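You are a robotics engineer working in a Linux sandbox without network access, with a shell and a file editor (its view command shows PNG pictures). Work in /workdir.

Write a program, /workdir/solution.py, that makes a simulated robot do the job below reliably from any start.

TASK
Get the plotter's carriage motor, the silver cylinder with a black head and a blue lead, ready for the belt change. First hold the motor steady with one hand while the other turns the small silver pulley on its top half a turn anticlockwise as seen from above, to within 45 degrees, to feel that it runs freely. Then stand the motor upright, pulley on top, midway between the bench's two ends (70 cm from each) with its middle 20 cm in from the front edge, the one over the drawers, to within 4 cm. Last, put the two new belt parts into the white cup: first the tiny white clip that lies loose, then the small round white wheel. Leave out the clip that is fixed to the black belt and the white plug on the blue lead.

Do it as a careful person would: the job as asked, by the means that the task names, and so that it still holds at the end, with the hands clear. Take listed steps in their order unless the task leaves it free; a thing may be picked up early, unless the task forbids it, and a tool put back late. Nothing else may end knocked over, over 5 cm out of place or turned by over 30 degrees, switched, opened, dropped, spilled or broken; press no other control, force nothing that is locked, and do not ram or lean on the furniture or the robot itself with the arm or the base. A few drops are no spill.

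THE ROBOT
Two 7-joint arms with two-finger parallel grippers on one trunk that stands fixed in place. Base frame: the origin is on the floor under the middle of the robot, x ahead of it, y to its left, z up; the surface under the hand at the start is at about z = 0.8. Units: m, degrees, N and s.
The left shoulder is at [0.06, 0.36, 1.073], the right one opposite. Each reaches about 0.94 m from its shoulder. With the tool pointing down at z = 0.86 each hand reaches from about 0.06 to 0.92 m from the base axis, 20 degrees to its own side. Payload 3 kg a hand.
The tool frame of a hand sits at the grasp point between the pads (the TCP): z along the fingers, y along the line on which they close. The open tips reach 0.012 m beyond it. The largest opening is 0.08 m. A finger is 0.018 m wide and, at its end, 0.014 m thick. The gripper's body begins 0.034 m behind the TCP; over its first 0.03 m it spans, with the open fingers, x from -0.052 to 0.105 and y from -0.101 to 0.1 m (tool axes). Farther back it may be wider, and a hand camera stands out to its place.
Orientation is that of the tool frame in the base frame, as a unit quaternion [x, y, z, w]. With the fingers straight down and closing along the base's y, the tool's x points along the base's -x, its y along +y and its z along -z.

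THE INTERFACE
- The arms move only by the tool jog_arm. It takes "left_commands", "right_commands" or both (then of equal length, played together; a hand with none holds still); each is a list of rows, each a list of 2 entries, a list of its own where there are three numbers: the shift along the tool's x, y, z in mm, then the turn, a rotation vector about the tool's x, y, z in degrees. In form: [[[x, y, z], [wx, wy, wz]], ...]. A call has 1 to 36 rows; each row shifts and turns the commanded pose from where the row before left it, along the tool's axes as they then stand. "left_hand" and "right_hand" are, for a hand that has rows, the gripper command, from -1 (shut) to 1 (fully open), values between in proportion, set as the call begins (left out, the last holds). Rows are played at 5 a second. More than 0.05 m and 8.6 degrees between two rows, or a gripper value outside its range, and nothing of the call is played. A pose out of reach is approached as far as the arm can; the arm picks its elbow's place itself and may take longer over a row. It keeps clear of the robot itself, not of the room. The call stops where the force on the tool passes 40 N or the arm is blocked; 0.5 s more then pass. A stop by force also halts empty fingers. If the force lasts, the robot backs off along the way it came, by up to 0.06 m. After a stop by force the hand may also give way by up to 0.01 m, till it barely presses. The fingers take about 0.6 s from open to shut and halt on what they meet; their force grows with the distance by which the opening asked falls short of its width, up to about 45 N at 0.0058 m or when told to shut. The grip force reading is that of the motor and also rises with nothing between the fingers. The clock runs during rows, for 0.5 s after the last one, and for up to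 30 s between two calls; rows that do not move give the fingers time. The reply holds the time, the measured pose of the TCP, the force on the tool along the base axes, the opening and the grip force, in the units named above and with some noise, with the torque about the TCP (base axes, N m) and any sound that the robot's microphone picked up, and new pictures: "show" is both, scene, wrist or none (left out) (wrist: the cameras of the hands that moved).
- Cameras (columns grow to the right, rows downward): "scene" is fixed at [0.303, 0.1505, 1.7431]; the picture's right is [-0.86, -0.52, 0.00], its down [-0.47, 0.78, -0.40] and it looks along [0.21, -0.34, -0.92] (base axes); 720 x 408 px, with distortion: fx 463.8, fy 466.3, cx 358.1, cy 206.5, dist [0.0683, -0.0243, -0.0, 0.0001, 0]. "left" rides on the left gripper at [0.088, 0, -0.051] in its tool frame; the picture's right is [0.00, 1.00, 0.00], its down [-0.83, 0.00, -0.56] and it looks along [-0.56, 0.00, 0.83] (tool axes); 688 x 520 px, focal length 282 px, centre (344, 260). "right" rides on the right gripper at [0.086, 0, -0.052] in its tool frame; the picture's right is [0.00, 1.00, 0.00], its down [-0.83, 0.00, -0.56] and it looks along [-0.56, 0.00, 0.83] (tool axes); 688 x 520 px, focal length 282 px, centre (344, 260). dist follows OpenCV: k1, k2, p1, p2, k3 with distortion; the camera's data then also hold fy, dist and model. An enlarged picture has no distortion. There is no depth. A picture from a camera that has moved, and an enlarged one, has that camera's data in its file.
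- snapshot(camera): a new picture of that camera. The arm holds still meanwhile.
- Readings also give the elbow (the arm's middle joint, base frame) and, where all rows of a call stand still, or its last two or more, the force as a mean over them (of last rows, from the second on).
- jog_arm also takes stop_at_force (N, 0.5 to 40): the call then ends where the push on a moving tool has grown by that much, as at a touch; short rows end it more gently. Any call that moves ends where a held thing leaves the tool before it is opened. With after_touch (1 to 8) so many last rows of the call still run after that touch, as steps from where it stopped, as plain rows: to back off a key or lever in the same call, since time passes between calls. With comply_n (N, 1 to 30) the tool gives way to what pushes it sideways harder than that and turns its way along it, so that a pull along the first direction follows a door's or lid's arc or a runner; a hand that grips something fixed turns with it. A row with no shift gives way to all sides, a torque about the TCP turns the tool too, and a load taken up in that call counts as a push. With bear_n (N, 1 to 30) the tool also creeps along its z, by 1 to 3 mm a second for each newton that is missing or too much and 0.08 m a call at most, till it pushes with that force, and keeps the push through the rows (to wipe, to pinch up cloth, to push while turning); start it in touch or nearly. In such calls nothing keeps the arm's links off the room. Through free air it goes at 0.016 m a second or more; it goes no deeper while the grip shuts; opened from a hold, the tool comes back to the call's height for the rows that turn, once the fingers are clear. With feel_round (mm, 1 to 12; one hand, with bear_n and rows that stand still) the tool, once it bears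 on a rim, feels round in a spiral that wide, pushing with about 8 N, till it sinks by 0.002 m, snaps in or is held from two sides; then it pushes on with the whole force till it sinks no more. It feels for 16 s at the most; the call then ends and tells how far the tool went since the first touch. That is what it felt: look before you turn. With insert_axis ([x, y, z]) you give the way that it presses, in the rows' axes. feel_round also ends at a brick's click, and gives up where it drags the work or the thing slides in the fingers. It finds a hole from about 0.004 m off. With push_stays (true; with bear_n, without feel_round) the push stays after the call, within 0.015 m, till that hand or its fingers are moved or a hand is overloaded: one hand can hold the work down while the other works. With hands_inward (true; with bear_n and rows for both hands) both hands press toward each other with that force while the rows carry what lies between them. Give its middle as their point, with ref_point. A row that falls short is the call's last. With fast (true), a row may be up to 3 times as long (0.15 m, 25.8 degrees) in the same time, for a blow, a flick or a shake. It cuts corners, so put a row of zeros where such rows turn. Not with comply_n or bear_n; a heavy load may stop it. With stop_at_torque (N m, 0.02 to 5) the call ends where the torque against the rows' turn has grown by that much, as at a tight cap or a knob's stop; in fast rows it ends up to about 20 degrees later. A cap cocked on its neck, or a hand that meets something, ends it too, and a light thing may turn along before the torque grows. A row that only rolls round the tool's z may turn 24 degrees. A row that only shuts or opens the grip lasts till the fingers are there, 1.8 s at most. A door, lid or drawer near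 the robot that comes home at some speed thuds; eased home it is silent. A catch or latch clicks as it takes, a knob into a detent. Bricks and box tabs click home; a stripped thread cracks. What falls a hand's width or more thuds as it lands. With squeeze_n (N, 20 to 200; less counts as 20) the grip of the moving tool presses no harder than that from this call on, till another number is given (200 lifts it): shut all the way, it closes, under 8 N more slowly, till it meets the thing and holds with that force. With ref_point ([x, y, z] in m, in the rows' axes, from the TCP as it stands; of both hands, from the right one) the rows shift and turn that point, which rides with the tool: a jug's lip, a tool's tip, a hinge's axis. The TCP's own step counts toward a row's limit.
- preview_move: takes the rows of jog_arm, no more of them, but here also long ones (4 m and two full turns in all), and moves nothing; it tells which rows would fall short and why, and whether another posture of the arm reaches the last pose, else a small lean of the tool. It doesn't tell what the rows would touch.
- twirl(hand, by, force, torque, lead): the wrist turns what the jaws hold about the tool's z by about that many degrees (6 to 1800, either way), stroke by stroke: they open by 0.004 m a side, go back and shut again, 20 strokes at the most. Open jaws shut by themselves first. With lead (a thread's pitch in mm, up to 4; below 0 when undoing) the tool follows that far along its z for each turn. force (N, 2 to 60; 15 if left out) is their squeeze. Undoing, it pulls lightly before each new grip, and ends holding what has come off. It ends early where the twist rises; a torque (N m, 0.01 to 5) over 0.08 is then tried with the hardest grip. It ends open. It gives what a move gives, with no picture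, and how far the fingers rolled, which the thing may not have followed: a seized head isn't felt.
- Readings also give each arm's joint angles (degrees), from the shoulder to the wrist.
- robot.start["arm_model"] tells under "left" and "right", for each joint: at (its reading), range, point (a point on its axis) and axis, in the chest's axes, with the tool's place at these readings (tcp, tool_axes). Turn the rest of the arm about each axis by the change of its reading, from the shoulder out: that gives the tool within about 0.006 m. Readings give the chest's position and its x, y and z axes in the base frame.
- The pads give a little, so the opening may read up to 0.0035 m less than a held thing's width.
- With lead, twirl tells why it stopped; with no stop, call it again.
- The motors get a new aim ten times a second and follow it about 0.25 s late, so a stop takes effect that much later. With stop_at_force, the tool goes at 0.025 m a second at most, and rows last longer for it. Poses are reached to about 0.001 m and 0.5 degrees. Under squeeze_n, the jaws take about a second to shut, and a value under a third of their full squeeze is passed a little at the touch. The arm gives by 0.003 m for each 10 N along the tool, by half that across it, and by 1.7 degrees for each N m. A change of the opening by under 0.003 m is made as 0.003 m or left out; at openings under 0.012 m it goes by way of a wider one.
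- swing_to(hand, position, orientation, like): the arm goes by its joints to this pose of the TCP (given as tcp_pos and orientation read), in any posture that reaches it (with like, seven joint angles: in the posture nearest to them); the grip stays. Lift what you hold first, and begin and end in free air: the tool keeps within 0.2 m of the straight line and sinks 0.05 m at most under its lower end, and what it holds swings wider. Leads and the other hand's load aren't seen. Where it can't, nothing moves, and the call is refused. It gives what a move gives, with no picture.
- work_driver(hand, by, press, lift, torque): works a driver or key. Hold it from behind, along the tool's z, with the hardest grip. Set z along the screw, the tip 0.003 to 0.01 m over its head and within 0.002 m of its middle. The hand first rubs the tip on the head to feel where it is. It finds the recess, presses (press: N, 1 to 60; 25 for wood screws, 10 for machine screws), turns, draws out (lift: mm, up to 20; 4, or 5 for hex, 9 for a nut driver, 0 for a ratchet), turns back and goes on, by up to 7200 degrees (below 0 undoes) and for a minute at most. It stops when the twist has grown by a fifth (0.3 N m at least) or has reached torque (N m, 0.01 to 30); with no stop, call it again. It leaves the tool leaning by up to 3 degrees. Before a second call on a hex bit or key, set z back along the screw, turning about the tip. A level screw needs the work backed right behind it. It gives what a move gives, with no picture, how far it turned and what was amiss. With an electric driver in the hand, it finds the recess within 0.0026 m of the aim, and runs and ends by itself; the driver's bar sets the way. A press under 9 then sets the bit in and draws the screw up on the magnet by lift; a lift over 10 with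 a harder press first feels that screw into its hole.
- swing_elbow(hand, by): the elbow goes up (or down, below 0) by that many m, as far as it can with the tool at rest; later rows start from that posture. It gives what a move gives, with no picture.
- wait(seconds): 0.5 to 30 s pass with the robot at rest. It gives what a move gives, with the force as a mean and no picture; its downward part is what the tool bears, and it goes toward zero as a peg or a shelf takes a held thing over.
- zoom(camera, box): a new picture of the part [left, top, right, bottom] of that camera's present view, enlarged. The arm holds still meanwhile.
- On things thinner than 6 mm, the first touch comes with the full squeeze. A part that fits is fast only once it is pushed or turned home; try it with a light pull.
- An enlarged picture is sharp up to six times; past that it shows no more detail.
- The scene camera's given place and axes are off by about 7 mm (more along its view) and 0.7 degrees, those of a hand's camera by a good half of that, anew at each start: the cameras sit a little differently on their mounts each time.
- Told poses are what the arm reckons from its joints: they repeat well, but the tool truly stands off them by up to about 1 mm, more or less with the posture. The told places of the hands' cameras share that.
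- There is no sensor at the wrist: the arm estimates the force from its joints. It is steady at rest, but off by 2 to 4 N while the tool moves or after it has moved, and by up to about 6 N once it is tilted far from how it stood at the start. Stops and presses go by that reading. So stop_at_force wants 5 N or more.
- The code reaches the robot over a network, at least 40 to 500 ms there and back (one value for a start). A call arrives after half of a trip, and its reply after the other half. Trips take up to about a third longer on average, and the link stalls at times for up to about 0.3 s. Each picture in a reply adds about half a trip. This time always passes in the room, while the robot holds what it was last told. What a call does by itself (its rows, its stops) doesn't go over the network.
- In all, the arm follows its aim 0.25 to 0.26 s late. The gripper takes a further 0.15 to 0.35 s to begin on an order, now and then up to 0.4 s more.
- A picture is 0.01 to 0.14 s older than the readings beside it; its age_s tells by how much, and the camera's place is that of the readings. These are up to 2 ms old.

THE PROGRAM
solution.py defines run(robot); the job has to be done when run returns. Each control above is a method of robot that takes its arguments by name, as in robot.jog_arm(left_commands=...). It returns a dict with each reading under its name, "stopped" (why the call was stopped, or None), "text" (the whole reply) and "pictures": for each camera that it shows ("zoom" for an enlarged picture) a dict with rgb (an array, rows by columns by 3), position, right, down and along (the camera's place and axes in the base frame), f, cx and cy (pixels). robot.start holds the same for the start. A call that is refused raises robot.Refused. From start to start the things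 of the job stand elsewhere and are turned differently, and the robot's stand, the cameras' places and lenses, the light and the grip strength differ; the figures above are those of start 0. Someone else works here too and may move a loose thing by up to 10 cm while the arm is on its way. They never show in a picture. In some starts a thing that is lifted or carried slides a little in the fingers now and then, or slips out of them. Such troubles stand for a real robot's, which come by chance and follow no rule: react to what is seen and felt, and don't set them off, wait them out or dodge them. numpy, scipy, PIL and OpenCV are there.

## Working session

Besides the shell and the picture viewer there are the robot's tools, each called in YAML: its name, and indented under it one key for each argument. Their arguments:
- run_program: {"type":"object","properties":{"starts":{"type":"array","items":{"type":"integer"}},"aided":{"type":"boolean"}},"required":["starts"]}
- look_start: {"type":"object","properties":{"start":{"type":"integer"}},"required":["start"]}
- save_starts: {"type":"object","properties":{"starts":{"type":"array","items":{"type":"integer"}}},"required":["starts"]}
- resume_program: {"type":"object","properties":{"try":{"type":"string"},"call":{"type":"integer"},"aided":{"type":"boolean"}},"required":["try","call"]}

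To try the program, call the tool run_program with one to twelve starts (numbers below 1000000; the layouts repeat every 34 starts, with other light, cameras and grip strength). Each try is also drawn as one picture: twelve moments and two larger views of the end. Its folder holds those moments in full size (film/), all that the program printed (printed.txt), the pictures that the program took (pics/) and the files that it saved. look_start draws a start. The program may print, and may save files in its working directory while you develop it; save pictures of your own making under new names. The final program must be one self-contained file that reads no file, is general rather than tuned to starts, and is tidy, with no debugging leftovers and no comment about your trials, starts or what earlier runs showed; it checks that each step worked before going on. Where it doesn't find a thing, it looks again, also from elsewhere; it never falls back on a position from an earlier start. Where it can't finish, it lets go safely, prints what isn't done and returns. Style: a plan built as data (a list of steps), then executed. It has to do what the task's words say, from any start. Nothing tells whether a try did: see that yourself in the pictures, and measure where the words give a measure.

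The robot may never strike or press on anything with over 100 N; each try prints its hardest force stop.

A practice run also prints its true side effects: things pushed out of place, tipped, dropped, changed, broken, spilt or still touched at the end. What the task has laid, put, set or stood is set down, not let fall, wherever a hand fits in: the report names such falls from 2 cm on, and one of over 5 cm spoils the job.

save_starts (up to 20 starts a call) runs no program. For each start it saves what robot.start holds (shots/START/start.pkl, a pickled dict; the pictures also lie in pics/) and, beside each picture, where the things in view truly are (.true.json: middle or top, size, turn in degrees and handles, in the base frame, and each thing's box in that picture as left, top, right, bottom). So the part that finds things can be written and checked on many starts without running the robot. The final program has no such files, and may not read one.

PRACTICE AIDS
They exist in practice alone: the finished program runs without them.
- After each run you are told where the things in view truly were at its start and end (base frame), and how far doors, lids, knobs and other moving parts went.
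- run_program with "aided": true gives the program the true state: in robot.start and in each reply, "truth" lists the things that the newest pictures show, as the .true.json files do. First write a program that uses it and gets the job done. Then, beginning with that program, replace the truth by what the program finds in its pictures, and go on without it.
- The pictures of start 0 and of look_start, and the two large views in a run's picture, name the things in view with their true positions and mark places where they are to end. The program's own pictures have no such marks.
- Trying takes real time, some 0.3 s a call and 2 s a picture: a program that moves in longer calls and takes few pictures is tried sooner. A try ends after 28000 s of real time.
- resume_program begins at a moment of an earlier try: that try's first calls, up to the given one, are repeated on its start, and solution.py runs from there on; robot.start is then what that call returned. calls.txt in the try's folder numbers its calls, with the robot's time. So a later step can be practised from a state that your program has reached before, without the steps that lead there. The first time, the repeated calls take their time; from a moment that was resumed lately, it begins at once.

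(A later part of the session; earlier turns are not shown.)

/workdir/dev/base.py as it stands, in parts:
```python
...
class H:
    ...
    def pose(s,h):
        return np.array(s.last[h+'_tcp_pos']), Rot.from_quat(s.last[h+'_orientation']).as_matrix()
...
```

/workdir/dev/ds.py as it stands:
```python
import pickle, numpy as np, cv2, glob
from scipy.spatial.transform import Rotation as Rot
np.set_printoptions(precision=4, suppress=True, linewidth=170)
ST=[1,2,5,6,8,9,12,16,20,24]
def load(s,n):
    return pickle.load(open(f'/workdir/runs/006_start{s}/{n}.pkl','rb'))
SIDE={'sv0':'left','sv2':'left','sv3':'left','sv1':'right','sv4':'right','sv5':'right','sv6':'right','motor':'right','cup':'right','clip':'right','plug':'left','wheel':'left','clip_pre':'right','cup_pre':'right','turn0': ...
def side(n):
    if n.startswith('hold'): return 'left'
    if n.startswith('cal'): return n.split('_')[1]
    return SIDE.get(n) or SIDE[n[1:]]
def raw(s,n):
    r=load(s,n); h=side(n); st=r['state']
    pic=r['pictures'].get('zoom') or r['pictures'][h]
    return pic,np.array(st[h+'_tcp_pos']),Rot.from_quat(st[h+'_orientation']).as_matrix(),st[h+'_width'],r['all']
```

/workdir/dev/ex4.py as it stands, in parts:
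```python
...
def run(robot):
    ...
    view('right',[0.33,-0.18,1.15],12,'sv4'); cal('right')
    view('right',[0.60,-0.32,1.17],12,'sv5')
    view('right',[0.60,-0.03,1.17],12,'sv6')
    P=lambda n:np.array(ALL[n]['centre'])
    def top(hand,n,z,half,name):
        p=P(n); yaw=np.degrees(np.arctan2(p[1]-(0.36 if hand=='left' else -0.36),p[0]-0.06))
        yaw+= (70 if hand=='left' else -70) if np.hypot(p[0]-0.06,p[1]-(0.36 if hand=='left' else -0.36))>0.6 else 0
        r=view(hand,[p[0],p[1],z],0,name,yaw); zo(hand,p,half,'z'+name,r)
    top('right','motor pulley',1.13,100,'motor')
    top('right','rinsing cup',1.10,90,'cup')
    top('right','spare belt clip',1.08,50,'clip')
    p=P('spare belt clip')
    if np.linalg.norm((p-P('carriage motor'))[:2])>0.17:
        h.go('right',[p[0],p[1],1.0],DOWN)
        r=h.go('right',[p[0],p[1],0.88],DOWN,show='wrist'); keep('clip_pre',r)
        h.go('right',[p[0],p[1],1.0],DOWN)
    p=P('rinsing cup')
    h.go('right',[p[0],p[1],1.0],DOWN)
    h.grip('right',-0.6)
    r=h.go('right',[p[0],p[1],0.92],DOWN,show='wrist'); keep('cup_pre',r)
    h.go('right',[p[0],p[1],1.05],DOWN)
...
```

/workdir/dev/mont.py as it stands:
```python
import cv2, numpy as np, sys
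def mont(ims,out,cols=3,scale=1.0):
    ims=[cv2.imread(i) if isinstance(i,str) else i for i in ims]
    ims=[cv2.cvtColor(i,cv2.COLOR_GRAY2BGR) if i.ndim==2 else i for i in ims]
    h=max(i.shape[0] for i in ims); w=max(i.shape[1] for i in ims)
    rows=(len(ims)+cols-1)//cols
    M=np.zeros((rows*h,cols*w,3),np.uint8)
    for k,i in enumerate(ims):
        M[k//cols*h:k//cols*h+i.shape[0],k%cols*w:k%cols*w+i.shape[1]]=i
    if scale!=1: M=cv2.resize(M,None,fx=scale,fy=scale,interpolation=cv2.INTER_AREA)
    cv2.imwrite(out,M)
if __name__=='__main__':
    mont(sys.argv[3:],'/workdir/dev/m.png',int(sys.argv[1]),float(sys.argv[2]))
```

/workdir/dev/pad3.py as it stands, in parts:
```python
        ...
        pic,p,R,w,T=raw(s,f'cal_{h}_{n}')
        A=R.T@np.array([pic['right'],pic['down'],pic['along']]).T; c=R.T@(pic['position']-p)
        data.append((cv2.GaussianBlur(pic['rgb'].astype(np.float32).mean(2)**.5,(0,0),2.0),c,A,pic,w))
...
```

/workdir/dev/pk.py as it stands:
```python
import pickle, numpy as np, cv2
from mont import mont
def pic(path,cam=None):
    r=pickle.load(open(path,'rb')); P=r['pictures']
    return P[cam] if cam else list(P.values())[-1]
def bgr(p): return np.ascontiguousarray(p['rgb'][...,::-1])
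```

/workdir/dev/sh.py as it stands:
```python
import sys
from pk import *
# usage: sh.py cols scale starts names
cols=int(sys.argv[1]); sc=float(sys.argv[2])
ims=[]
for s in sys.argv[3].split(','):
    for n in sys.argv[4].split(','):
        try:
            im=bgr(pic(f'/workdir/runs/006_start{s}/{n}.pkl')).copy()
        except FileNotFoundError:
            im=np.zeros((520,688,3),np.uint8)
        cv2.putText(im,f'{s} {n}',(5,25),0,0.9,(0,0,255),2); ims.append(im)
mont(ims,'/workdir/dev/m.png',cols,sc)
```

```bash
cd /workdir/dev; cat > col.py <<'E'
from ds import *
from mont import mont
import sys
def feats(rgb,sg=0.8):
    c=np.log(cv2.GaussianBlur(rgb.astype(np.float32),(0,0),sg)+12)
    return np.dstack([c.mean(2),c[...,1]-c[...,2],c[...,0]-c[...,1]])
def bg(F):
    S=cv2.resize(F,None,fx=.125,fy=.125,interpolation=cv2.INTER_AREA)
    warm=S[...,1]+S[...,2]
    lo,hi=np.percentile(warm[:40],[45,90])
    ref=np.median(S[:40][(warm[:40]>lo)&(warm[:40]<hi)],0); B=np.zeros_like(S)+ref
    for k in range(3):
        w=(np.abs(S-B)<[0.5,0.06,0.08]).all(2).astype(np.float32)[...,None]
        B=(cv2.GaussianBlur(S*w,(0,0),4)+1e-3*ref)/(cv2.GaussianBlur(w,(0,0),4)[...,None]+1e-3)
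    return cv2.resize(B.astype(np.float32),F.shape[1::-1]),ref
if __name__=='__main__':
  ims=[]
  for a in sys.argv[1:]:
    s,n=a.split(':'); pic=raw(int(s),n)[0]
    F=feats(pic['rgb']); B,ref=bg(F); D=F-B; print(a,ref)
    g=lambda x:np.clip(128+x,0,255).astype(np.uint8)
    ims+=[np.ascontiguousarray(pic['rgb'][...,::-1]),g(D[...,0]*128),g(-D[...,1]*500),g(-D[...,2]*500)]
  mont(ims,'m.png',4,0.6)
E
python3 col.py 6:sv6 6:wheel 12:sv5 5:cup; python3 - <<'E'
import sys; sys.path.insert(0,'/workdir/dev')
from col import *
for s in ST: print(s,[bg(feats(raw(s,n)[0]['rgb']))[1][1:].round(2).tolist() for n in ('sv3','wheel','zwheel','sv5','cup','zclip')])
E
```

```text
6:sv6 [4.8899 0.2052 0.1052]
6:wheel [5.0407 0.1535 0.0419]
12:sv5 [4.8592 0.2281 0.1512]
5:cup [4.7133 0.219  0.1409]
1 [[0.17000000178813934, 0.10000000149011612], [0.15000000596046448, 0.07999999821186066], [0.1599999964237213, 0.07999999821186066], [0.20999999344348907, 0.18000000715255737], [0.20999999344348907, 0.17000000178813934], [0.20999999344348907, 0.17000000178813934]]
2 [[0.20999999344348907, 0.11999999731779099], [0.20999999344348907, 0.11999999731779099], [0.20000000298023224, 0.11999999731779099], [0.23000000417232513, 0.11999999731779099], [0.23999999463558197, 0.12999999523162842], [0.2199999988079071, 0.10999999940395355]]
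5 [[0.27000001072883606, 0.20000000298023224], [0.27000001072883606, 0.20000000298023224], [0.27000001072883606, 0.20999999344348907], [0.23000000417232513, 0.15000000596046448], [0.2199999988079071, 0.14000000059604645], [0.2199999988079071, 0.14000000059604645]]
6 [[0.1599999964237213, 0.05000000074505806], [0.15000000596046448, 0.03999999910593033], [0.15000000596046448, 0.03999999910593033], [0.20999999344348907, 0.11999999731779099], [0.20999999344348907, 0.10999999940395355], [0.20999999344348907, 0.14000000059604645]]
8 [[0.23000000417232513, 0.09000000357627869], [0.23000000417232513, 0.09000000357627869], [0.2199999988079071, 0.07999999821186066], [0.2800000011920929, 0.1599999964237213], [0.2800000011920929, 0.1599999964237213], [0.25, 0.12999999523162842]]
9 [[0.23999999463558197, 0.14000000059604645], [0.23000000417232513, 0.12999999523162842], [0.23999999463558197, 0.14000000059604645], [0.23000000417232513, 0.1599999964237213], [0.23999999463558197, 0.1599999964237213], [0.23000000417232513, 0.1599999964237213]]
12 [[0.2199999988079071, 0.14000000059604645], [0.20999999344348907, 0.12999999523162842], [0.1899999976158142, 0.11999999731779099], [0.23000000417232513, 0.15000000596046448], [0.23000000417232513, 0.15000000596046448], [0.23000000417232513, 0.1599999964237213]]
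16 [[0.28999999165534973, 0.14000000059604645], [0.2800000011920929, 0.14000000059604645], [0.27000001072883606, 0.12999999523162842], [0.3100000023841858, 0.18000000715255737], [0.3100000023841858, 0.18000000715255737], [0.3100000023841858, 0.20000000298023224]]
20 [[0.20999999344348907, 0.07999999821186066], [0.20999999344348907, 0.07999999821186066], [0.20000000298023224, 0.07000000029802322], [0.27000001072883606, 0.15000000596046448], [0.2800000011920929, 0.1599999964237213], [0.27000001072883606, 0.1599999964237213]]
24 [[0.25, 0.1899999976158142], [0.23999999463558197, 0.1899999976158142], [0.23999999463558197, 0.1899999976158142], [0.25999999046325684, 0.1599999964237213], [0.25, 0.15000000596046448], [0.23999999463558197, 0.15000000596046448]]
```

View /workdir/dev/m.png

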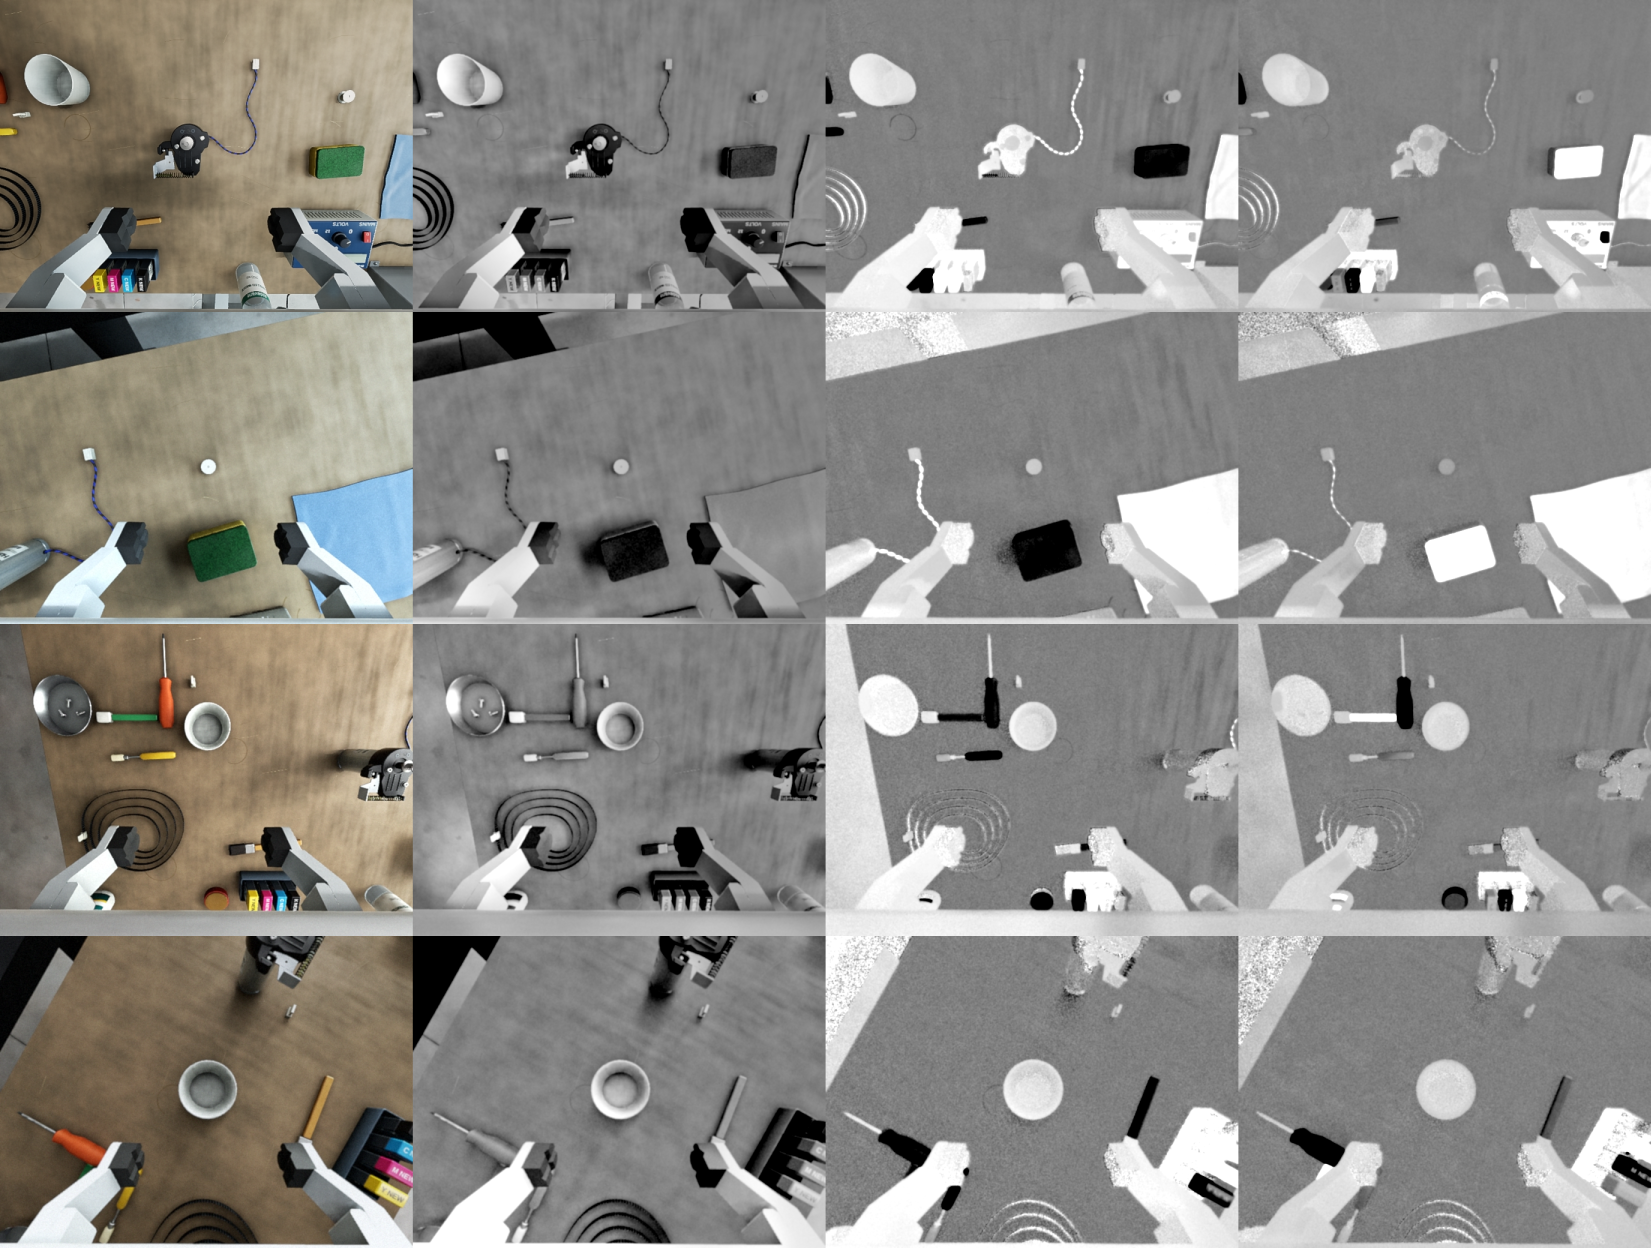

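```bash
cd /workdir/dev; cat > head.py <<'E'
from col import *
cal=pickle.load(open('pad.pkl','rb'))
acc=[]
for s in ST:
    pic,p,R,w,T=raw(s,'zmotor'); A=np.array([pic['right'],pic['down'],pic['along']]).T; c=pic['position']+R@cal[s,'right']
    ax=np.array(T['motor pulley']['centre']); a=np.radians(T['carriage motor']['yaw']+90)
    g=np.arange(-0.075,0.075,0.0002); X,Y=np.meshgrid(g,-g)
    P=np.dstack([ax[0]+np.cos(a)*X-np.sin(a)*Y,ax[1]+np.sin(a)*X+np.cos(a)*Y,X*0+0.906])
    d=(P-c)@A; u=(d[...,:2]/d[...,2:]*pic['f']+[pic['cx'],pic['cy']]-0.5).astype(np.float32)
    im=cv2.remap(pic['rgb'][...,::-1].copy(),u[...,0],u[...,1],1,borderValue=(100,130,160))
    g_=im.mean(2).astype(np.float32)
    m=(g_[300:450,300:450]>150).astype(np.uint8); n,l,st,ce=cv2.connectedComponentsWithStats(cv2.morphologyEx(m,cv2.MORPH_CLOSE,np.ones((9,9))))
    k=1+st[1:,4].argmax(); o=ce[k]+300-375; print(s,'pulley off mm',(o*0.2).round(1),'dia',np.sqrt(st[k,4]*4/np.pi)*0.2*(1.13-0.932)/(1.13-0.906))
    acc.append(cv2.warpAffine(im,np.float32([[1,0,-o[0]],[0,1,-o[1]]]),(750,750),borderMode=cv2.BORDER_REPLICATE))
M=np.median(acc,0).astype(np.uint8)
for v in range(-70,71,10):
    q=int(375+v*5); cv2.line(M,(q,0),(q,750),(0,255,0) if v==0 else (200,200,0),1); cv2.line(M,(0,q),(750,q),(0,255,0) if v==0 else (200,200,0),1)
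    cv2.putText(M,str(v),(q+2,12),0,0.45,(0,0,255)); cv2.putText(M,str(-v),(2,q-2),0,0.45,(0,0,255))
cv2.imwrite('m0.png',M)
E
python3 head.py; python3 sh.py 5 0.5 1,12,20 hold0,hold1,hold2,clip_pre,cup_pre
```

```text
1 pulley off mm [-0.9 -3.2] dia 17.947776530533986
2 pulley off mm [-1.  -0.2] dia 17.880025778595943
5 pulley off mm [-1.1 -2.2] dia 17.750474853504098
6 pulley off mm [-1.  -0.7] dia 17.999803993234067
8 pulley off mm [-4.5 -0.5] dia 17.976576289216922
9 pulley off mm [-0.8 -1. ] dia 18.216259895404203
12 pulley off mm [-0.4 -1.7] dia 17.851070252262357
16 pulley off mm [-1.2 -0.4] dia 17.832112371275286
20 pulley off mm [-3.  -1.2] dia 17.888925742202627
24 pulley off mm [-2.2  0.6] dia 17.93446873592329
```

View /workdir/dev/m0.png

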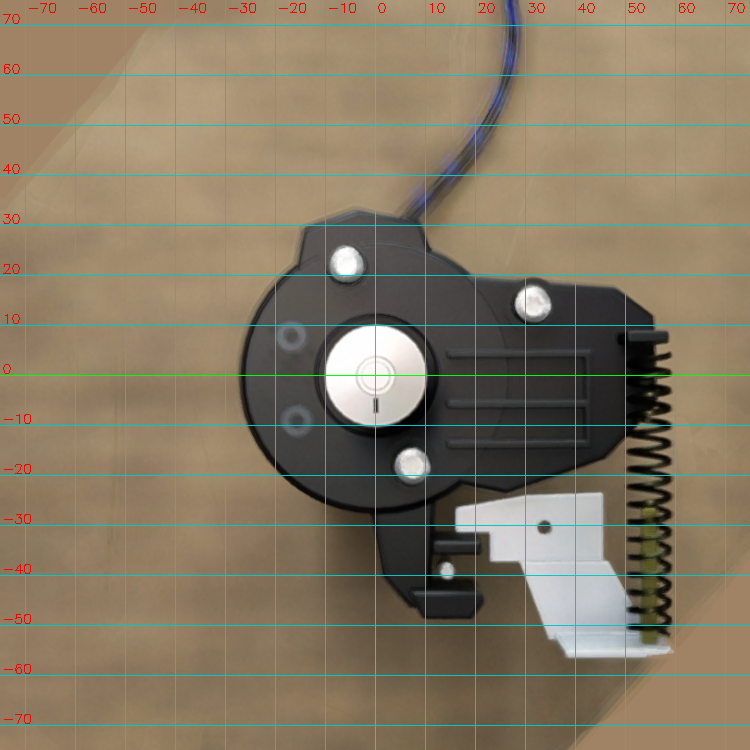

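View /workdir/dev/m.png

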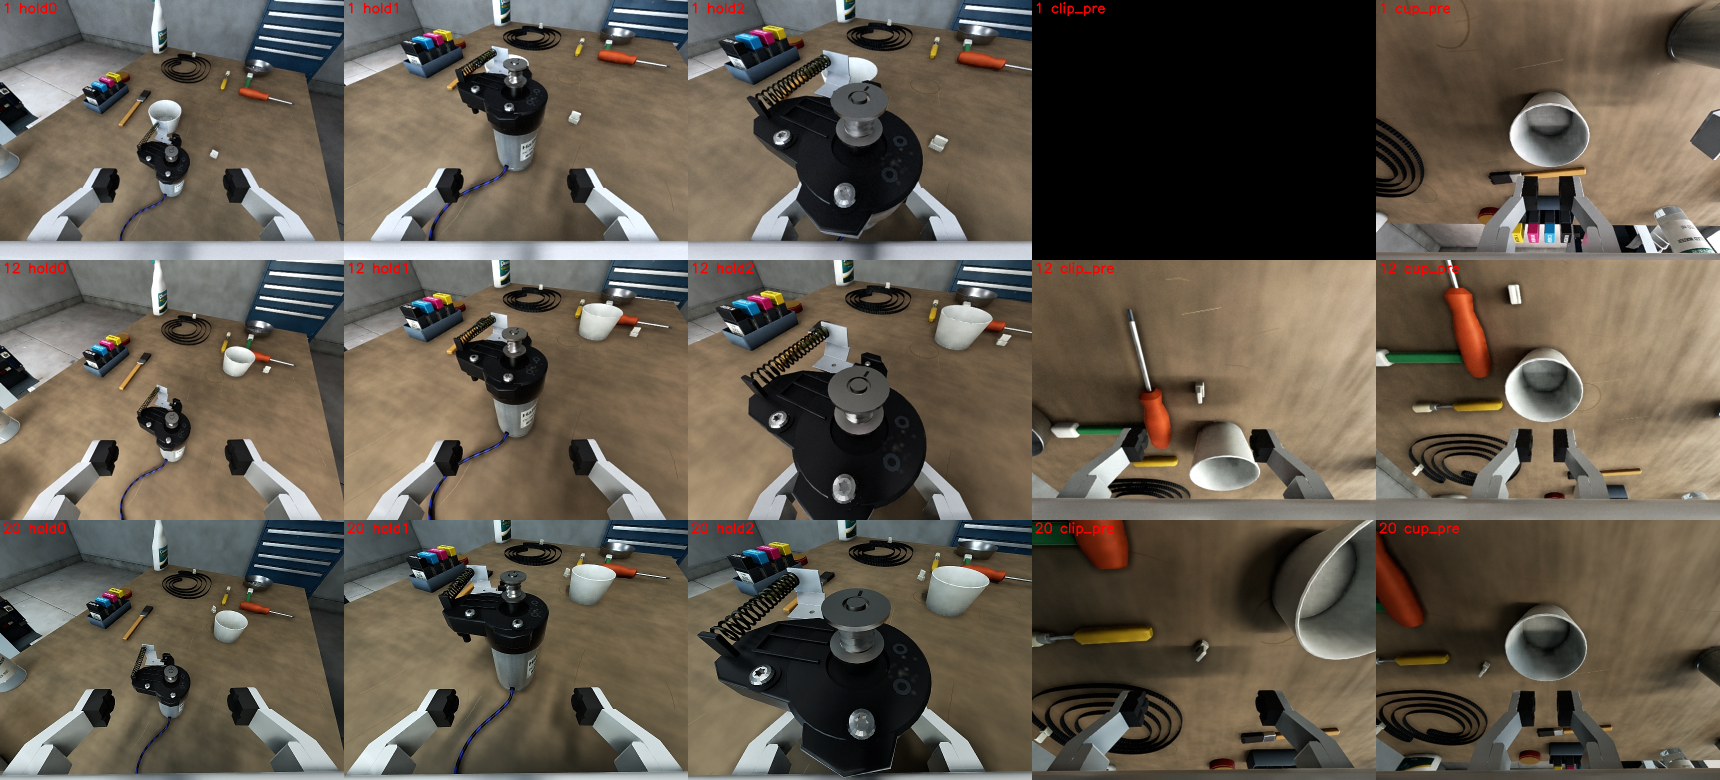

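```bash
mkdir -p /workdir/src; cd /workdir/src; cat > a_shapes.py <<'E'
"""Get the plotter's carriage motor ready for the belt change.

The left hand holds the motor while the right one turns its pulley, the motor
is stood at its place, and the clip and the wheel go into the cup. Everything
is found with the hand cameras. Lengths are in m and angles in degrees, except
in the shape tables, which are in mm.
"""
import itertools
from collections import namedtuple
from dataclasses import dataclass, replace

import cv2
import numpy as np
from scipy.ndimage import gaussian_filter1d, map_coordinates, maximum_filter1d, median_filter
from scipy.spatial.transform import Rotation

BENCH_Z = 0.80
BENCH_LENGTH = 1.40
GOAL_INSET = 0.20
UP = np.array([0.0, 0.0, 1.0])
TOOL_DOWN = np.diag([-1.0, 1.0, -1.0])


class Failed(Exception):
    """A step did not work out."""


# ---------------------------------------------------------------- geometry

Pose = namedtuple("Pose", "p R")


def spin(axis, angle):
    return Rotation.from_rotvec(np.multiply(axis, angle), degrees=True).as_matrix()


def heading(angle):
    return np.array([np.cos(np.radians(angle)), np.sin(np.radians(angle)), 0.0])


def bearing(vector):
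    return np.degrees(np.arctan2(vector[1], vector[0]))


def wrap(angle, period=360):
    return (angle + period / 2) % period - period / 2


def distance(a, b):
    return np.linalg.norm(np.subtract(a, b), axis=-1)


def at_height(xy, height):
    return np.array([xy[0], xy[1], BENCH_Z + height])


def ramp(value, zero, one):
    return np.clip((value - zero) / (one - zero), 0, 1)


class Grid:
    """Square cells on a level plane; columns run along x and rows along y."""

    def __init__(self, low, high, cell):
        self.low, self.cell = np.asarray(low, float), cell
        columns, rows = np.ceil((high - self.low) / cell).astype(int) + 1
        self.xy = self.low + cell * np.dstack(np.meshgrid(np.arange(columns), np.arange(rows)))

    @classmethod
    def around(cls, xy, reach, cell):
        return cls(np.subtract(xy, reach), np.add(xy, reach), cell)

    def points(self, height):
        return np.dstack([self.xy, np.full(self.xy.shape[:2], BENCH_Z + height)])

    def place(self, index):
        return self.low + self.cell * np.asarray(index)


# ------------------------------------------------------------------ shapes

def circle(radius, x=0, y=0):
    return [(x + radius * heading(a)[0], y + radius * heading(a)[1]) for a in range(0, 360, 15)]


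def oblong(length, breadth):
    return [(x * length / 2, y * breadth / 2) for x, y in ((-1, -1), (1, -1), (1, 1), (-1, 1))]


def solid(outline, bottom, top, top_outline=None):
    """A convex upright solid, as its lower and its upper ring of corners."""
    rings = ((outline, bottom), (top_outline or outline, top))
    return np.array([[(x, y, z) for x, y in ring] for ring, z in rings]) / 1000


# solids show in the picture as `look`; `extra` ones only take up room. `level` is the height of
# the main outline, and `size` that outline's length and breadth.
Shape = namedtuple("Shape", "look level solids extra size", defaults=((), None))

MOTOR = Shape("dark", 0.104, solids=[
    solid(circle(27.3), 79, 106),
    solid([(-15, 22), (-14, 30), (-3, 33), (9, 30), (11, 24), (0, 0)], 91, 106),
    solid([(18, 20), (48, 17), (55, 11), (54, -9), (46, -16), (26, -23), (16, -21)], 94, 106),
    solid([(0, -25), (2, -40), (10, -48), (12, -48), (12, -24)], 94, 106),
], extra=[
    solid(circle(24.5), 0, 79),
    solid(circle(9), 106, 132),
    solid([(10, -24), (10, -48), (38, -56), (58, -56), (58, 9), (50, 9)], 94, 117),
    solid(circle(5, 46, 0), 68, 94),
])
BARREL_WIDTH = 0.048
MOTOR_MIDDLE = np.array([0.0075, -0.005, 0.0])
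PULLEY_TOP = 0.132
PULLEY_WIDTH = 0.018

CUP = Shape("white", 0.055, [solid(circle(33), 0, 55, circle(41.5))])
CUP_INSIDE = 0.0395

# The ways in which each part can rest on the bench, the usual one first.
PARTS = {
    "clip": [
        Shape("white", 0.009, [solid(oblong(16, 9), 0, 9), solid(oblong(14, 4), 9, 21)], size=(0.016, 0.009)),
        Shape("white", 0.007, [solid(oblong(21, 16), 0, 8)], size=(0.021, 0.016)),
        Shape("white", 0.015, [solid(oblong(21, 8), 0, 16)], size=(0.021, 0.009)),
    ],
    "wheel": [
        Shape("white", 0.014, [solid(circle(12), 0, 14)], size=(0.024, 0.024)),
        Shape("white", 0.012, [solid(oblong(24, 14), 0, 24)], size=(0.024, 0.014)),
    ],
}


@dataclass
class Thing:
    """A shape that stands somewhere on the bench."""
    shape: Shape
    xy: np.ndarray
    yaw: float = 0.0
    score: float = 0.0

    def placed(self, solids):
        return [s @ spin(UP, self.yaw).T + at_height(self.xy, 0) for s in solids]

    @property
    def height(self):
        return max(s[..., 2].max() for s in self.shape.solids)

    def skin(self, spacing=0.006):
        """Points all over the thing's sides and top."""
        points = []
        for low, high in self.placed([*self.shape.solids, *self.shape.extra]):
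            levels = np.linspace(low, high, int((high[0, 2] - low[0, 2]) / spacing) + 2)
            for ring in (*levels, (high + high.mean(0)) / 2):
                for a, b in zip(ring, np.roll(ring, 1, 0)):
                    points.append(np.linspace(a, b, int(distance(a, b) / (2 * spacing)) + 1, endpoint=False))
        return np.vstack(points)


def hand_boxes(opening):
    """The hand as boxes in the tool frame: rows of (low corner, high corner), fingers first."""
    finger = [((-9, 0, -6), (9, 14.5, 12)), ((-10, 2, -14), (10, 20, -6)), ((-10.5, 0, -34), (10.5, 26, -14))]
    body = [((-22, -102, -66), (22, 102, -32)), ((-33, -102, -110), (33, 102, -66)),
            ((-52, -18, -83), (-22, 18, -45)), ((22, -16, -110), (112, 16, -48)), ((-50, -90, -220), (50, 90, -110))]
    one = np.array(finger) / 1000 + [0, opening / 2, 0]
    other = np.sort(one * [1, -1, 1], axis=1)
    return np.concatenate([one, other, np.array(body) / 1000])


def clearance(pose, boxes, points, enough=0.03):
    """The least distance from boxes that ride on the tool to the points, below zero inside."""
    local = (points - pose.p) @ pose.R
    local = local[((local > boxes[:, 0].min(0) - enough) & (local < boxes[:, 1].max(0) + enough)).all(1)]
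    gaps = np.maximum(boxes[:, None, 0] - local, local - boxes[:, None, 1])
    return (np.linalg.norm(np.maximum(gaps, 0), axis=2) + np.minimum(gaps.max(2), 0)).min(initial=enough)


def corners(box):
    return np.array(list(itertools.product(*box.T)))


E
cat > b_vision.py <<'E'
# ------------------------------------------------------------------ vision

class View:
    """A picture from a hand's camera, with what each pixel looks like."""

    def __init__(self, picture, tool, opening):
        self.tool, self.opening = tool, opening
        self.told_eye = self.eye = np.array(picture["position"])
        self.axes = np.array([picture["right"], picture["down"], picture["along"]]).T
        self.f, self.centre = picture["f"], np.array([picture["cx"], picture["cy"]]) - 0.5
        blur = 0.7 if self.f < 400 else 1.5
        red, green, blue = cv2.split(np.log(cv2.GaussianBlur(picture["rgb"].astype(np.float32), (0, 0), blur) + 12))
        self.colour = np.dstack([(red + green + blue) / 3, green - blue, red - green])
        self.looks = {"light": self.colour[..., 0].copy()}
        self.free = None

    def pixel(self, points):
        local = (points - self.eye) @ self.axes
        return self.centre + self.f * local[..., :2] / np.maximum(local[..., 2:], 1e-4)

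    def cast(self, pixels, height):
        rays = np.insert((pixels - self.centre) / self.f, 2, 1, axis=-1) @ self.axes.T
        return onto_plane(self.eye, rays, height)

    def mount(self, offset):
        """Correct the camera's place, and mark the pixels that the hand does not hide."""
        self.eye = self.told_eye + self.tool.R @ offset
        hidden = np.zeros(self.colour.shape[:2], np.uint8)
        for box in (*hand_boxes(self.opening)[:6], np.array([(-0.02, -0.1, -0.05), (0.022, 0.1, -0.03)])):
            grown = corners(box + [[-0.0015], [0.0015]]) @ self.tool.R.T + self.tool.p
            cv2.fillConvexPoly(hidden, cv2.convexHull(self.pixel(grown).astype(np.int32)), 1)
        self.free = hidden == 0

    def wood_samples(self):
        """The colours of the pixels that show the middle of the workspace."""
        rows, columns = np.nonzero(self.free[::8, ::8])
        xy = self.cast(np.c_[columns, rows] * 8.0, 0)
        return self.colour[rows * 8, columns * 8][(np.abs(xy - [0.62, 0]) < [0.2, 0.55]).all(1)]

    def classify(self, wood):
        """Compare each pixel with the bench round it; `wood` is the bench's usual colour."""
        small = cv2.resize(self.colour, None, fx=1 / 8, fy=1 / 8, interpolation=cv2.INTER_AREA)
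        alike = (np.abs(small - wood)[..., 1:] < 0.07).all(2)
        usual = np.median(small[alike], axis=0) if alike.sum() > 50 else wood
        bench = usual
        for _ in range(3):
            weight = (np.abs(small - bench) < [0.5, 0.06, 0.07]).all(2, keepdims=True).astype(np.float32)
            bench = (cv2.GaussianBlur(small * weight, (0, 0), 5) + 1e-3 * usual) \
                / (cv2.GaussianBlur(weight, (0, 0), 5)[..., None] + 1e-3)
        light, yellow, red = cv2.split(self.colour - cv2.resize(bench.astype(np.float32), self.free.shape[::-1]))
        pale = -(yellow + red) + 0.25 * np.maximum(light - 0.15, 0)
        grey = ramp(pale, 0.07, 0.19) * ramp(np.abs(yellow - 1.3 * red), 0.40, 0.28) * ramp(pale, 0.85, 0.70)
        other = np.maximum(ramp(np.abs(pale), 0.08, 0.20), ramp(np.abs(yellow - red), 0.10, 0.22))
        self.looks.update(
            white=grey * ramp(light, -0.75, -0.45),
            dark=np.maximum(grey * ramp(light, -0.15, -0.45), ramp(light, -1.0, -1.4)),
            blue=ramp(pale, 0.6, 0.9) * ramp(light, 0.1, -0.1),
            thing=np.maximum(other, ramp(light, -1.0, -1.4)))

    def sample(self, look, points):
        """How much each point of an array of them has that look; NaN where it is not in view."""
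        pixels = np.clip(self.pixel(points), -10, 5000).astype(np.float32)
        image = np.where(self.free, self.looks[look], np.nan).astype(np.float32)
        return cv2.remap(image, pixels, None, cv2.INTER_LINEAR, borderValue=np.nan)

    def find(self, thing, reach, turns=(0,)):
        """The best fit of the thing within reach of where it is thought to be."""
        for _ in range(2):
            span = max(np.abs(s[..., :2]).max() for s in thing.shape.solids)
            grid = Grid.around(thing.xy, reach + 2 * span + 0.04, 0.001 if span > 0.02 else 0.0005)
            image = self.sample(thing.shape.look, grid.points(thing.shape.level))
            thing = best_fit(score_map(image, grid, thing, turns, self.eye), grid, thing, reach)
            reach, turns = 0.006, (0,) if len(turns) == 1 else np.arange(-6, 7, 1.5)
        return thing


def onto_plane(eye, rays, height):
    fall = np.minimum(rays[..., 2:], -1e-3)
    return eye[:2] + rays[..., :2] * (BENCH_Z + height - eye[2]) / fall


def disc_kernel(radius):
    size = 2 * int(round(radius)) + 1
    return cv2.getStructuringElement(cv2.MORPH_ELLIPSE, (size, size))


def silhouette(thing, solids, eye, half, cell):
    """The solids as seen from the eye (or from straight above), on the plane of the main outline."""
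    image = np.zeros((2 * half + 1,) * 2, np.uint8)
    for points in thing.placed(solids):
        points = points.reshape(-1, 3)
        flat = points[:, :2] if eye is None else onto_plane(eye, points - eye, thing.shape.level)
        cells = np.clip((flat - thing.xy) / cell + half, -2000, 2000)
        cv2.fillConvexPoly(image, cv2.convexHull((cells * 16).astype(np.int32)), 1, shift=4)
    return cv2.erode(image, np.ones((1, 1)))


def score_map(image, grid, thing, turns, eye=None):
    """For each cell: how much more the look shows inside the outline than round it, and at which yaw."""
    image = np.nan_to_num(image - 0.5).astype(np.float32)
    span = max(np.abs(s[..., :2]).max() for s in thing.shape.solids)
    half = int((1.5 * span + 0.03) / grid.cell)
    band = disc_kernel(max(2, min(0.008, span / 3) / grid.cell))
    scores = []
    for turn in turns:
        turned = replace(thing, yaw=thing.yaw + turn)
        body = silhouette(turned, thing.shape.solids, eye, half, grid.cell)
        extra = silhouette(turned, thing.shape.extra, eye, half, grid.cell)
        ring = cv2.dilate(body, band) & ~body & ~extra
        scores.append(cv2.filter2D(image, -1, body / body.sum() - ring / ring.sum(), borderType=cv2.BORDER_CONSTANT))
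    return np.max(scores, axis=0), thing.yaw + np.take(turns, np.argmax(scores, axis=0))


def best_fit(maps, grid, thing, reach):
    scores, yaws = maps
    scores = np.where(distance(grid.xy, thing.xy) <= reach, scores, -1)
    best = np.unravel_index(scores.argmax(), scores.shape)
    return replace(thing, xy=grid.xy[best], yaw=yaws[best], score=float(scores[best]))


def camera_offset(views):
    """How far the camera is off its told place, from where the edges of the open pads show."""
    view = views[0]
    light = np.mean([v.looks["light"] for v in views], axis=0)
    edge, outward = [], []
    for side, part in itertools.product((-1, 1), np.linspace(0.15, 0.85, 5)):
        across = side * (view.opening / 2 + 0.007 * part)
        edge += [(0.0088, across, 0.0117), (-0.0088, across, -0.0028),
                 (0.0088, side * (view.opening / 2 + 0.0081), -0.0028 + 0.0145 * part)]
        outward += [(0, 0, 0.0005), (-0.0005, 0, 0), (0, side * 0.0005, 0)]
    edge, outward = np.array(edge), np.array(outward)

    def light_at(points):
        local = (points @ view.tool.R.T + view.tool.p - view.told_eye) @ view.axes
        pixels = view.centre + view.f * local[..., :2] / local[..., 2:]
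        return map_coordinates(light, [pixels[..., 1], pixels[..., 0]], order=1, mode="nearest")

    offset = np.zeros(3)
    for reach, step in ((0.016, 0.0008), (0.001, 0.0002)):
        steps = np.arange(-reach, reach + step / 2, step)
        offsets = offset + np.array(list(itertools.product(steps, repeat=3)))
        shifted = edge - offsets[:, None]
        contrast = np.tanh(light_at(shifted + outward) - light_at(shifted - outward)).mean(1)
        offset = offsets[contrast.argmax()]
    return offset + PAD_BIAS, contrast.max()

PAD_BIAS = np.zeros(3)


def agreed(views, look, points):
    """The look where all views that see a point agree on it; NaN where none sees it."""
    return np.fmin.reduce([view.sample(look, points) for view in views])


Bench = namedtuple("Bench", "front inward")


def find_bench(views):
    """The middle of the bench's front edge and the direction in from it, or None."""
    grid = Grid((0.1, -1.0), np.array([1.0, 1.0]), 0.002)
    thing = agreed(views, "thing", grid.points(0))

    def edge_strength(points, outward):
        cells = [(points + side * 0.006 * outward - grid.low) / grid.cell for side in (1, -1)]
        outside, inside = (map_coordinates(thing, [c[..., 1], c[..., 0]], order=0, cval=np.nan) for c in cells)
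        return gaussian_filter1d(np.nan_to_num(outside - inside).mean(1), 2)

    fronts = []
    depths = np.arange(0.15, 0.6, 0.002)
    for angle in np.arange(-12, 12.1, 0.25):
        inward, left = heading(angle)[:2], heading(angle + 90)[:2]
        strength = edge_strength(depths[:, None, None] * inward + np.linspace(-0.5, 0.5, 60)[:, None] * left, -inward)
        fronts.append((strength.max(), angle, depths[strength.argmax()]))
    front_strength, angle, depth = max(fronts)
    inward, left = heading(angle)[:2], heading(angle + 90)[:2]
    shifts = np.arange(-0.25, 0.25, 0.002)
    line = (depth + np.linspace(0.02, 0.3, 40))[:, None] * inward
    ends = sum(edge_strength(line + (shifts + side * BENCH_LENGTH / 2)[:, None, None] * left, side * left)
               for side in (-1, 1))
    if front_strength < 0.35 or ends.max() < 0.5:
        return None
    return Bench(depth * inward + shifts[ends.argmax()] * left, inward)


def bench_grid(bench, cell, margin=0.01):
    """A grid over the bench, and which of its cells lie on the bench top."""
    grid = Grid(bench.front - [0.1, 0.8], bench.front + [0.7, 0.8], cell)
    return grid, on_bench(bench, grid.xy, margin)


def on_bench(bench, xy, margin):
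    depth = (xy - bench.front) @ bench.inward
    along = (xy - bench.front) @ [-bench.inward[1], bench.inward[0]]
    return (depth > margin) & (depth < 0.62 - margin) & (np.abs(along) < BENCH_LENGTH / 2 - margin)


def likely_places(views, bench, shape, turns=(0,), count=4):
    """Where a tall thing may stand, the likeliest place first."""
    grid, top = bench_grid(bench, 0.003)
    image = agreed(views, shape.look, grid.points(shape.level))
    scores, yaws = score_map(image, grid, Thing(shape, bench.front), turns)
    scores[~top] = -1
    found = []
    for _ in range(count):
        found.append(best_fit((scores, yaws), grid, Thing(shape, bench.front), 2))
        scores[distance(grid.xy, found[-1].xy) < 0.06] = -1
    return found


Blob = namedtuple("Blob", "xy yaw length breadth dark blue crowded")


def white_blobs(view, grid):
    """Small white things, each with the areas (mm2) of the black and the blue that touch it."""
    points = grid.points(0.011)
    white, dark, blue, thing = (view.sample(look, points) for look in ("white", "dark", "blue", "thing"))
    mask = cv2.morphologyEx((white > 0.5).astype(np.uint8), cv2.MORPH_CLOSE, disc_kernel(0.001 / grid.cell))
    mask = cv2.morphologyEx(mask, cv2.MORPH_OPEN, disc_kernel(0.0012 / grid.cell))
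    blobs = []
    for outline in cv2.findContours(mask, cv2.RETR_EXTERNAL, cv2.CHAIN_APPROX_SIMPLE)[0]:
        middle, sides, angle = cv2.minAreaRect(outline)
        breadth, length = (np.sort(sides) + 0.5) * grid.cell
        if not (0.009 < length < 0.04 and breadth > 0.004):
            continue
        body = cv2.drawContours(np.zeros_like(mask), [outline], 0, 1, -1)
        ring = cv2.dilate(body, disc_kernel(0.007 / grid.cell)) > cv2.dilate(body, disc_kernel(0.002 / grid.cell))
        if np.isfinite(thing[ring]).mean() > 0.9:
            area = (grid.cell * 1000) ** 2
            blobs.append(Blob(grid.place(middle), angle + (90 if sides[1] > sides[0] else 0), length, breadth,
                              np.nansum(dark[ring]) * area, np.nansum(blue[ring]) * area, np.nanmean(thing[ring])))
    return blobs


def as_part(blob, name):
    """The blob as the named part, or None. The plug and the belt's own clip are told by their tethers."""
    misfits = [distance(shape.size, (blob.length, blob.breadth)) for shape in PARTS[name]]
    shape, misfit = PARTS[name][np.argmin(misfits)], min(misfits)
    on_lead, on_belt = blob.blue > 2, blob.dark > 4 and blob.blue <= 2
    plug_misfit = distance((0.018, 0.0125), (blob.length, blob.breadth))
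    if misfit > 0.0035 or (on_lead and plug_misfit < misfit + 0.002) or (on_belt and name == "clip"):
        return None
    return Thing(shape, blob.xy, blob.yaw, 1 - misfit / 0.007 - blob.crowded)


def pulley_mark(view, motor):
    """The direction of the black mark on the pulley's top, counted from the motor's own, or None."""
    rays = np.array([heading(angle) for angle in range(360)])
    points = at_height(motor.xy, PULLEY_TOP) + np.linspace(0.005, 0.007, 9)[:, None, None] * rays
    light = gaussian_filter1d(view.sample("light", points).mean(0), 2, mode="wrap")
    dip = median_filter(light, 41, mode="wrap") - light
    others = dip[np.abs(wrap(np.arange(360) - dip.argmax())) > 25]
    return dip.argmax() - motor.yaw if dip.max() > max(0.08, 2 * others.max()) else None


def clutter(views, bench):
    """Points that fill the room in which no view sees through to the bare bench."""
    grid, filled = bench_grid(bench, 0.007)
    points = []
    for height in (0.003, *np.arange(0.01, 0.2, 0.01)):
        layer = grid.points(height)
        filled &= agreed(views, "thing", layer) > 0.4
        points.append(layer[filled])
    return np.vstack(points)


E
cd ../dev; cat > tv.py <<'E'
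from ds import *
import time,sys
exec(open('/workdir/src/a_shapes.py').read()+open('/workdir/src/b_vision.py').read())
class Case:
    def __init__(s,st):
        s.st=st; s.off={}; s.wood={}; s.sv=[]
        for h,names in (('left',['sv0','sv2','sv3']),('right',['sv1','sv4','sv5','sv6'])):
            vs=[s.rawview(n) for n in names]
            s.off[h],c=camera_offset(vs); s.c=c
            for v in vs: v.mount(s.off[h])
            s.wood[h]=np.median(np.vstack([v.wood_samples() for v in vs]),0)
            for v in vs: v.classify(s.wood[h])
            s.sv+=vs
        s.T=s.sv[-1].T
    def rawview(s,n):
        pic,p,R,w,T=raw(s.st,n); v=View(pic,Pose(p,R),w); v.T=T; v.rgb=pic['rgb']; return v
    def view(s,n):
        v=s.rawview(n); v.mount(s.off[side(n)]); v.classify(s.wood[side(n)]); return v
def P(v,n): return np.array(v.T[n]['centre'][:2])
def mm(x): return (np.asarray(x)*1000).round(1)
E
cat > t1.py <<'E'
from tv import *
for st in ST:
    t=time.time(); c=Case(st); t1=time.time()
    b=find_bench(c.sv); top=np.array(c.T['service bench']['top'][:2]); t2=time.time()
    print(st,'off',mm(c.off['left']),mm(c.off['right']),'c %.2f'%c.c,'bench err',b and (mm(b.front-(top-[0.325,0])),round(bearing(b.inward),2)))
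    m=likely_places(c.sv,b,MOTOR,np.arange(0,360,15)); u=likely_places(c.sv,b,CUP); t3=time.time()
    print('   motor',mm(m[0].xy-P(c,'motor pulley')),wrap(m[0].yaw-c.T['carriage motor']['yaw']-90),[round(x.score,2) for x in m],'cup',mm(u[0].xy-P(c,'rinsing cup')),[round(x.score,2) for x in u],'t %.1f %.1f %.1f'%(t1-t,t2-t1,t3-t2))
E
python3 t1.py
```

```text
1 off [-0.6  0.8 -2.8] [ 4.6 -1.6  1. ] c 0.75 bench err (array([-11.,   4.]), np.float64(0.0))
   motor [-249.  694.] -180.0 [0.74, 0.56, 0.46, 0.37] cup [-2.  4.] [0.83, 0.5, 0.36, 0.35] t 2.7 0.3 0.9
2 off [-0.2  1.6  2.8] [2.2 3.2 2. ] c 0.84 bench err (array([-21.7,  -6.6]), np.float64(1.75))
   motor [-286.7  692.4] -165.0 [0.65, 0.56, 0.45, 0.39] cup [-0.7  1.4] [0.87, 0.4, 0.35, 0.31] t 2.5 0.3 0.9
5 off [-1.2  1.   8. ] [-3.  -3.2  4.8] c 0.65 bench err (array([-10.7,  -3.1]), np.float64(0.5))
   motor [-251.7  689.9] -180.0 [0.71, 0.61, 0.59, 0.49] cup [0.3 2.9] [0.89, 0.49, 0.43, 0.34] t 2.3 0.3 0.9
6 off [ 3.  -3.2  0.8] [-4.4  2.6  4. ] c 0.79 bench err (array([-10.7,   0.9]), np.float64(0.5))
   motor [-248.7  699.9] -165.0 [0.7, 0.58, 0.49, 0.4] cup [1.3 3.9] [0.79, 0.45, 0.42, 0.36] t 2.2 0.3 0.9
8 off [-4.8  0.   1.6] [-4.2 -1.2  0. ] c 0.62 bench err (array([-9.1,  2.5]), np.float64(-0.25))
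   motor [-228.1  707.5] -166.0 [0.75, 0.56, 0.4, 0.39] cup [-2.1 -1.5] [0.82, 0.49, 0.38, 0.37] t 2.2 0.3 0.9
9 off [ 6.2  6.6 -6.2] [-2.8 -3.   8.6] c 0.82 bench err (array([-5.,  0.]), np.float64(0.0))
   motor [-219.  696.] -180.0 [0.78, 0.46, 0.35, 0.35] cup [1. 2.] [0.87, 0.52, 0.35, 0.33] t 2.1 0.3 0.8
12 off [ 3.2 -0.6  2.6] [ 2.2  5.  -3.2] c 0.67 bench err (array([-13.1,  -0.6]), np.float64(0.25))
   motor [ 213.9 -231.6] 75.0 [0.44, 0.39, 0.37, 0.35] cup [0.9 0.4] [0.8, 0.53, 0.52, 0.39] t 2.1 0.3 0.9
16 off [-0.8  1.6  2. ] [0.8 1.  1. ] c 0.73 bench err (array([-3.1,  1.3]), np.float64(0.25))
   motor [ 222.9 -215.7] -174.0 [0.42, 0.36, 0.36, 0.35] cup [1.9 2.3] [0.75, 0.5, 0.44, 0.4] t 2.1 0.3 0.9
20 off [-7.   0.6  3.2] [-3.2  0.2  1.4] c 0.67 bench err (array([-31.1,  -1.6]), np.float64(-0.25))
   motor [-279.1  662.4] 177.0 [0.67, 0.43, 0.43, 0.35] cup [-1.1 -0.6] [0.86, 0.44, 0.32, 0.31] t 2.2 0.3 0.9
24 off [-4.8 -4.6 10.2] [-8.   3.2  6. ] c 0.75 bench err (array([-8.7, -3.1]), np.float64(0.5))
   motor [-249.7  695.9] -165.0 [0.63, 0.56, 0.49, 0.45] cup [-0.7 -2.1] [0.83, 0.46, 0.44, 0.36] t 2.2 0.3 0.9
```

```bash
cd /workdir/dev; cat > t2.py <<'E'
from tv import *
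from mont import mont
ims=[]
def g(x):
    im=cv2.cvtColor((np.nan_to_num(x)*255).astype(np.uint8),cv2.COLOR_GRAY2BGR); im[np.isnan(x)]=(80,0,0); return np.ascontiguousarray(im.transpose(1,0,2)[::-1,::-1])
for st in (12,20,2):
    c=Case(st); grid=Grid((0.2,-0.85),np.array([1.05,0.85]),0.003)
    ims+=[g(agreed(c.sv,'thing',grid.points(0))),g(agreed(c.sv,'dark',grid.points(0.104))),g(agreed(c.sv,'white',grid.points(0.055)))]
    v=c.sv[-1]
    ims+=[cv2.resize(cv2.cvtColor((v.looks[k]*255).astype(np.uint8),cv2.COLOR_GRAY2BGR),(568,430))[:285] for k in ('thing','dark','white')]
mont(ims,'m.png',3,1)
E
python3 t2.py
```

```text
(no output)
```

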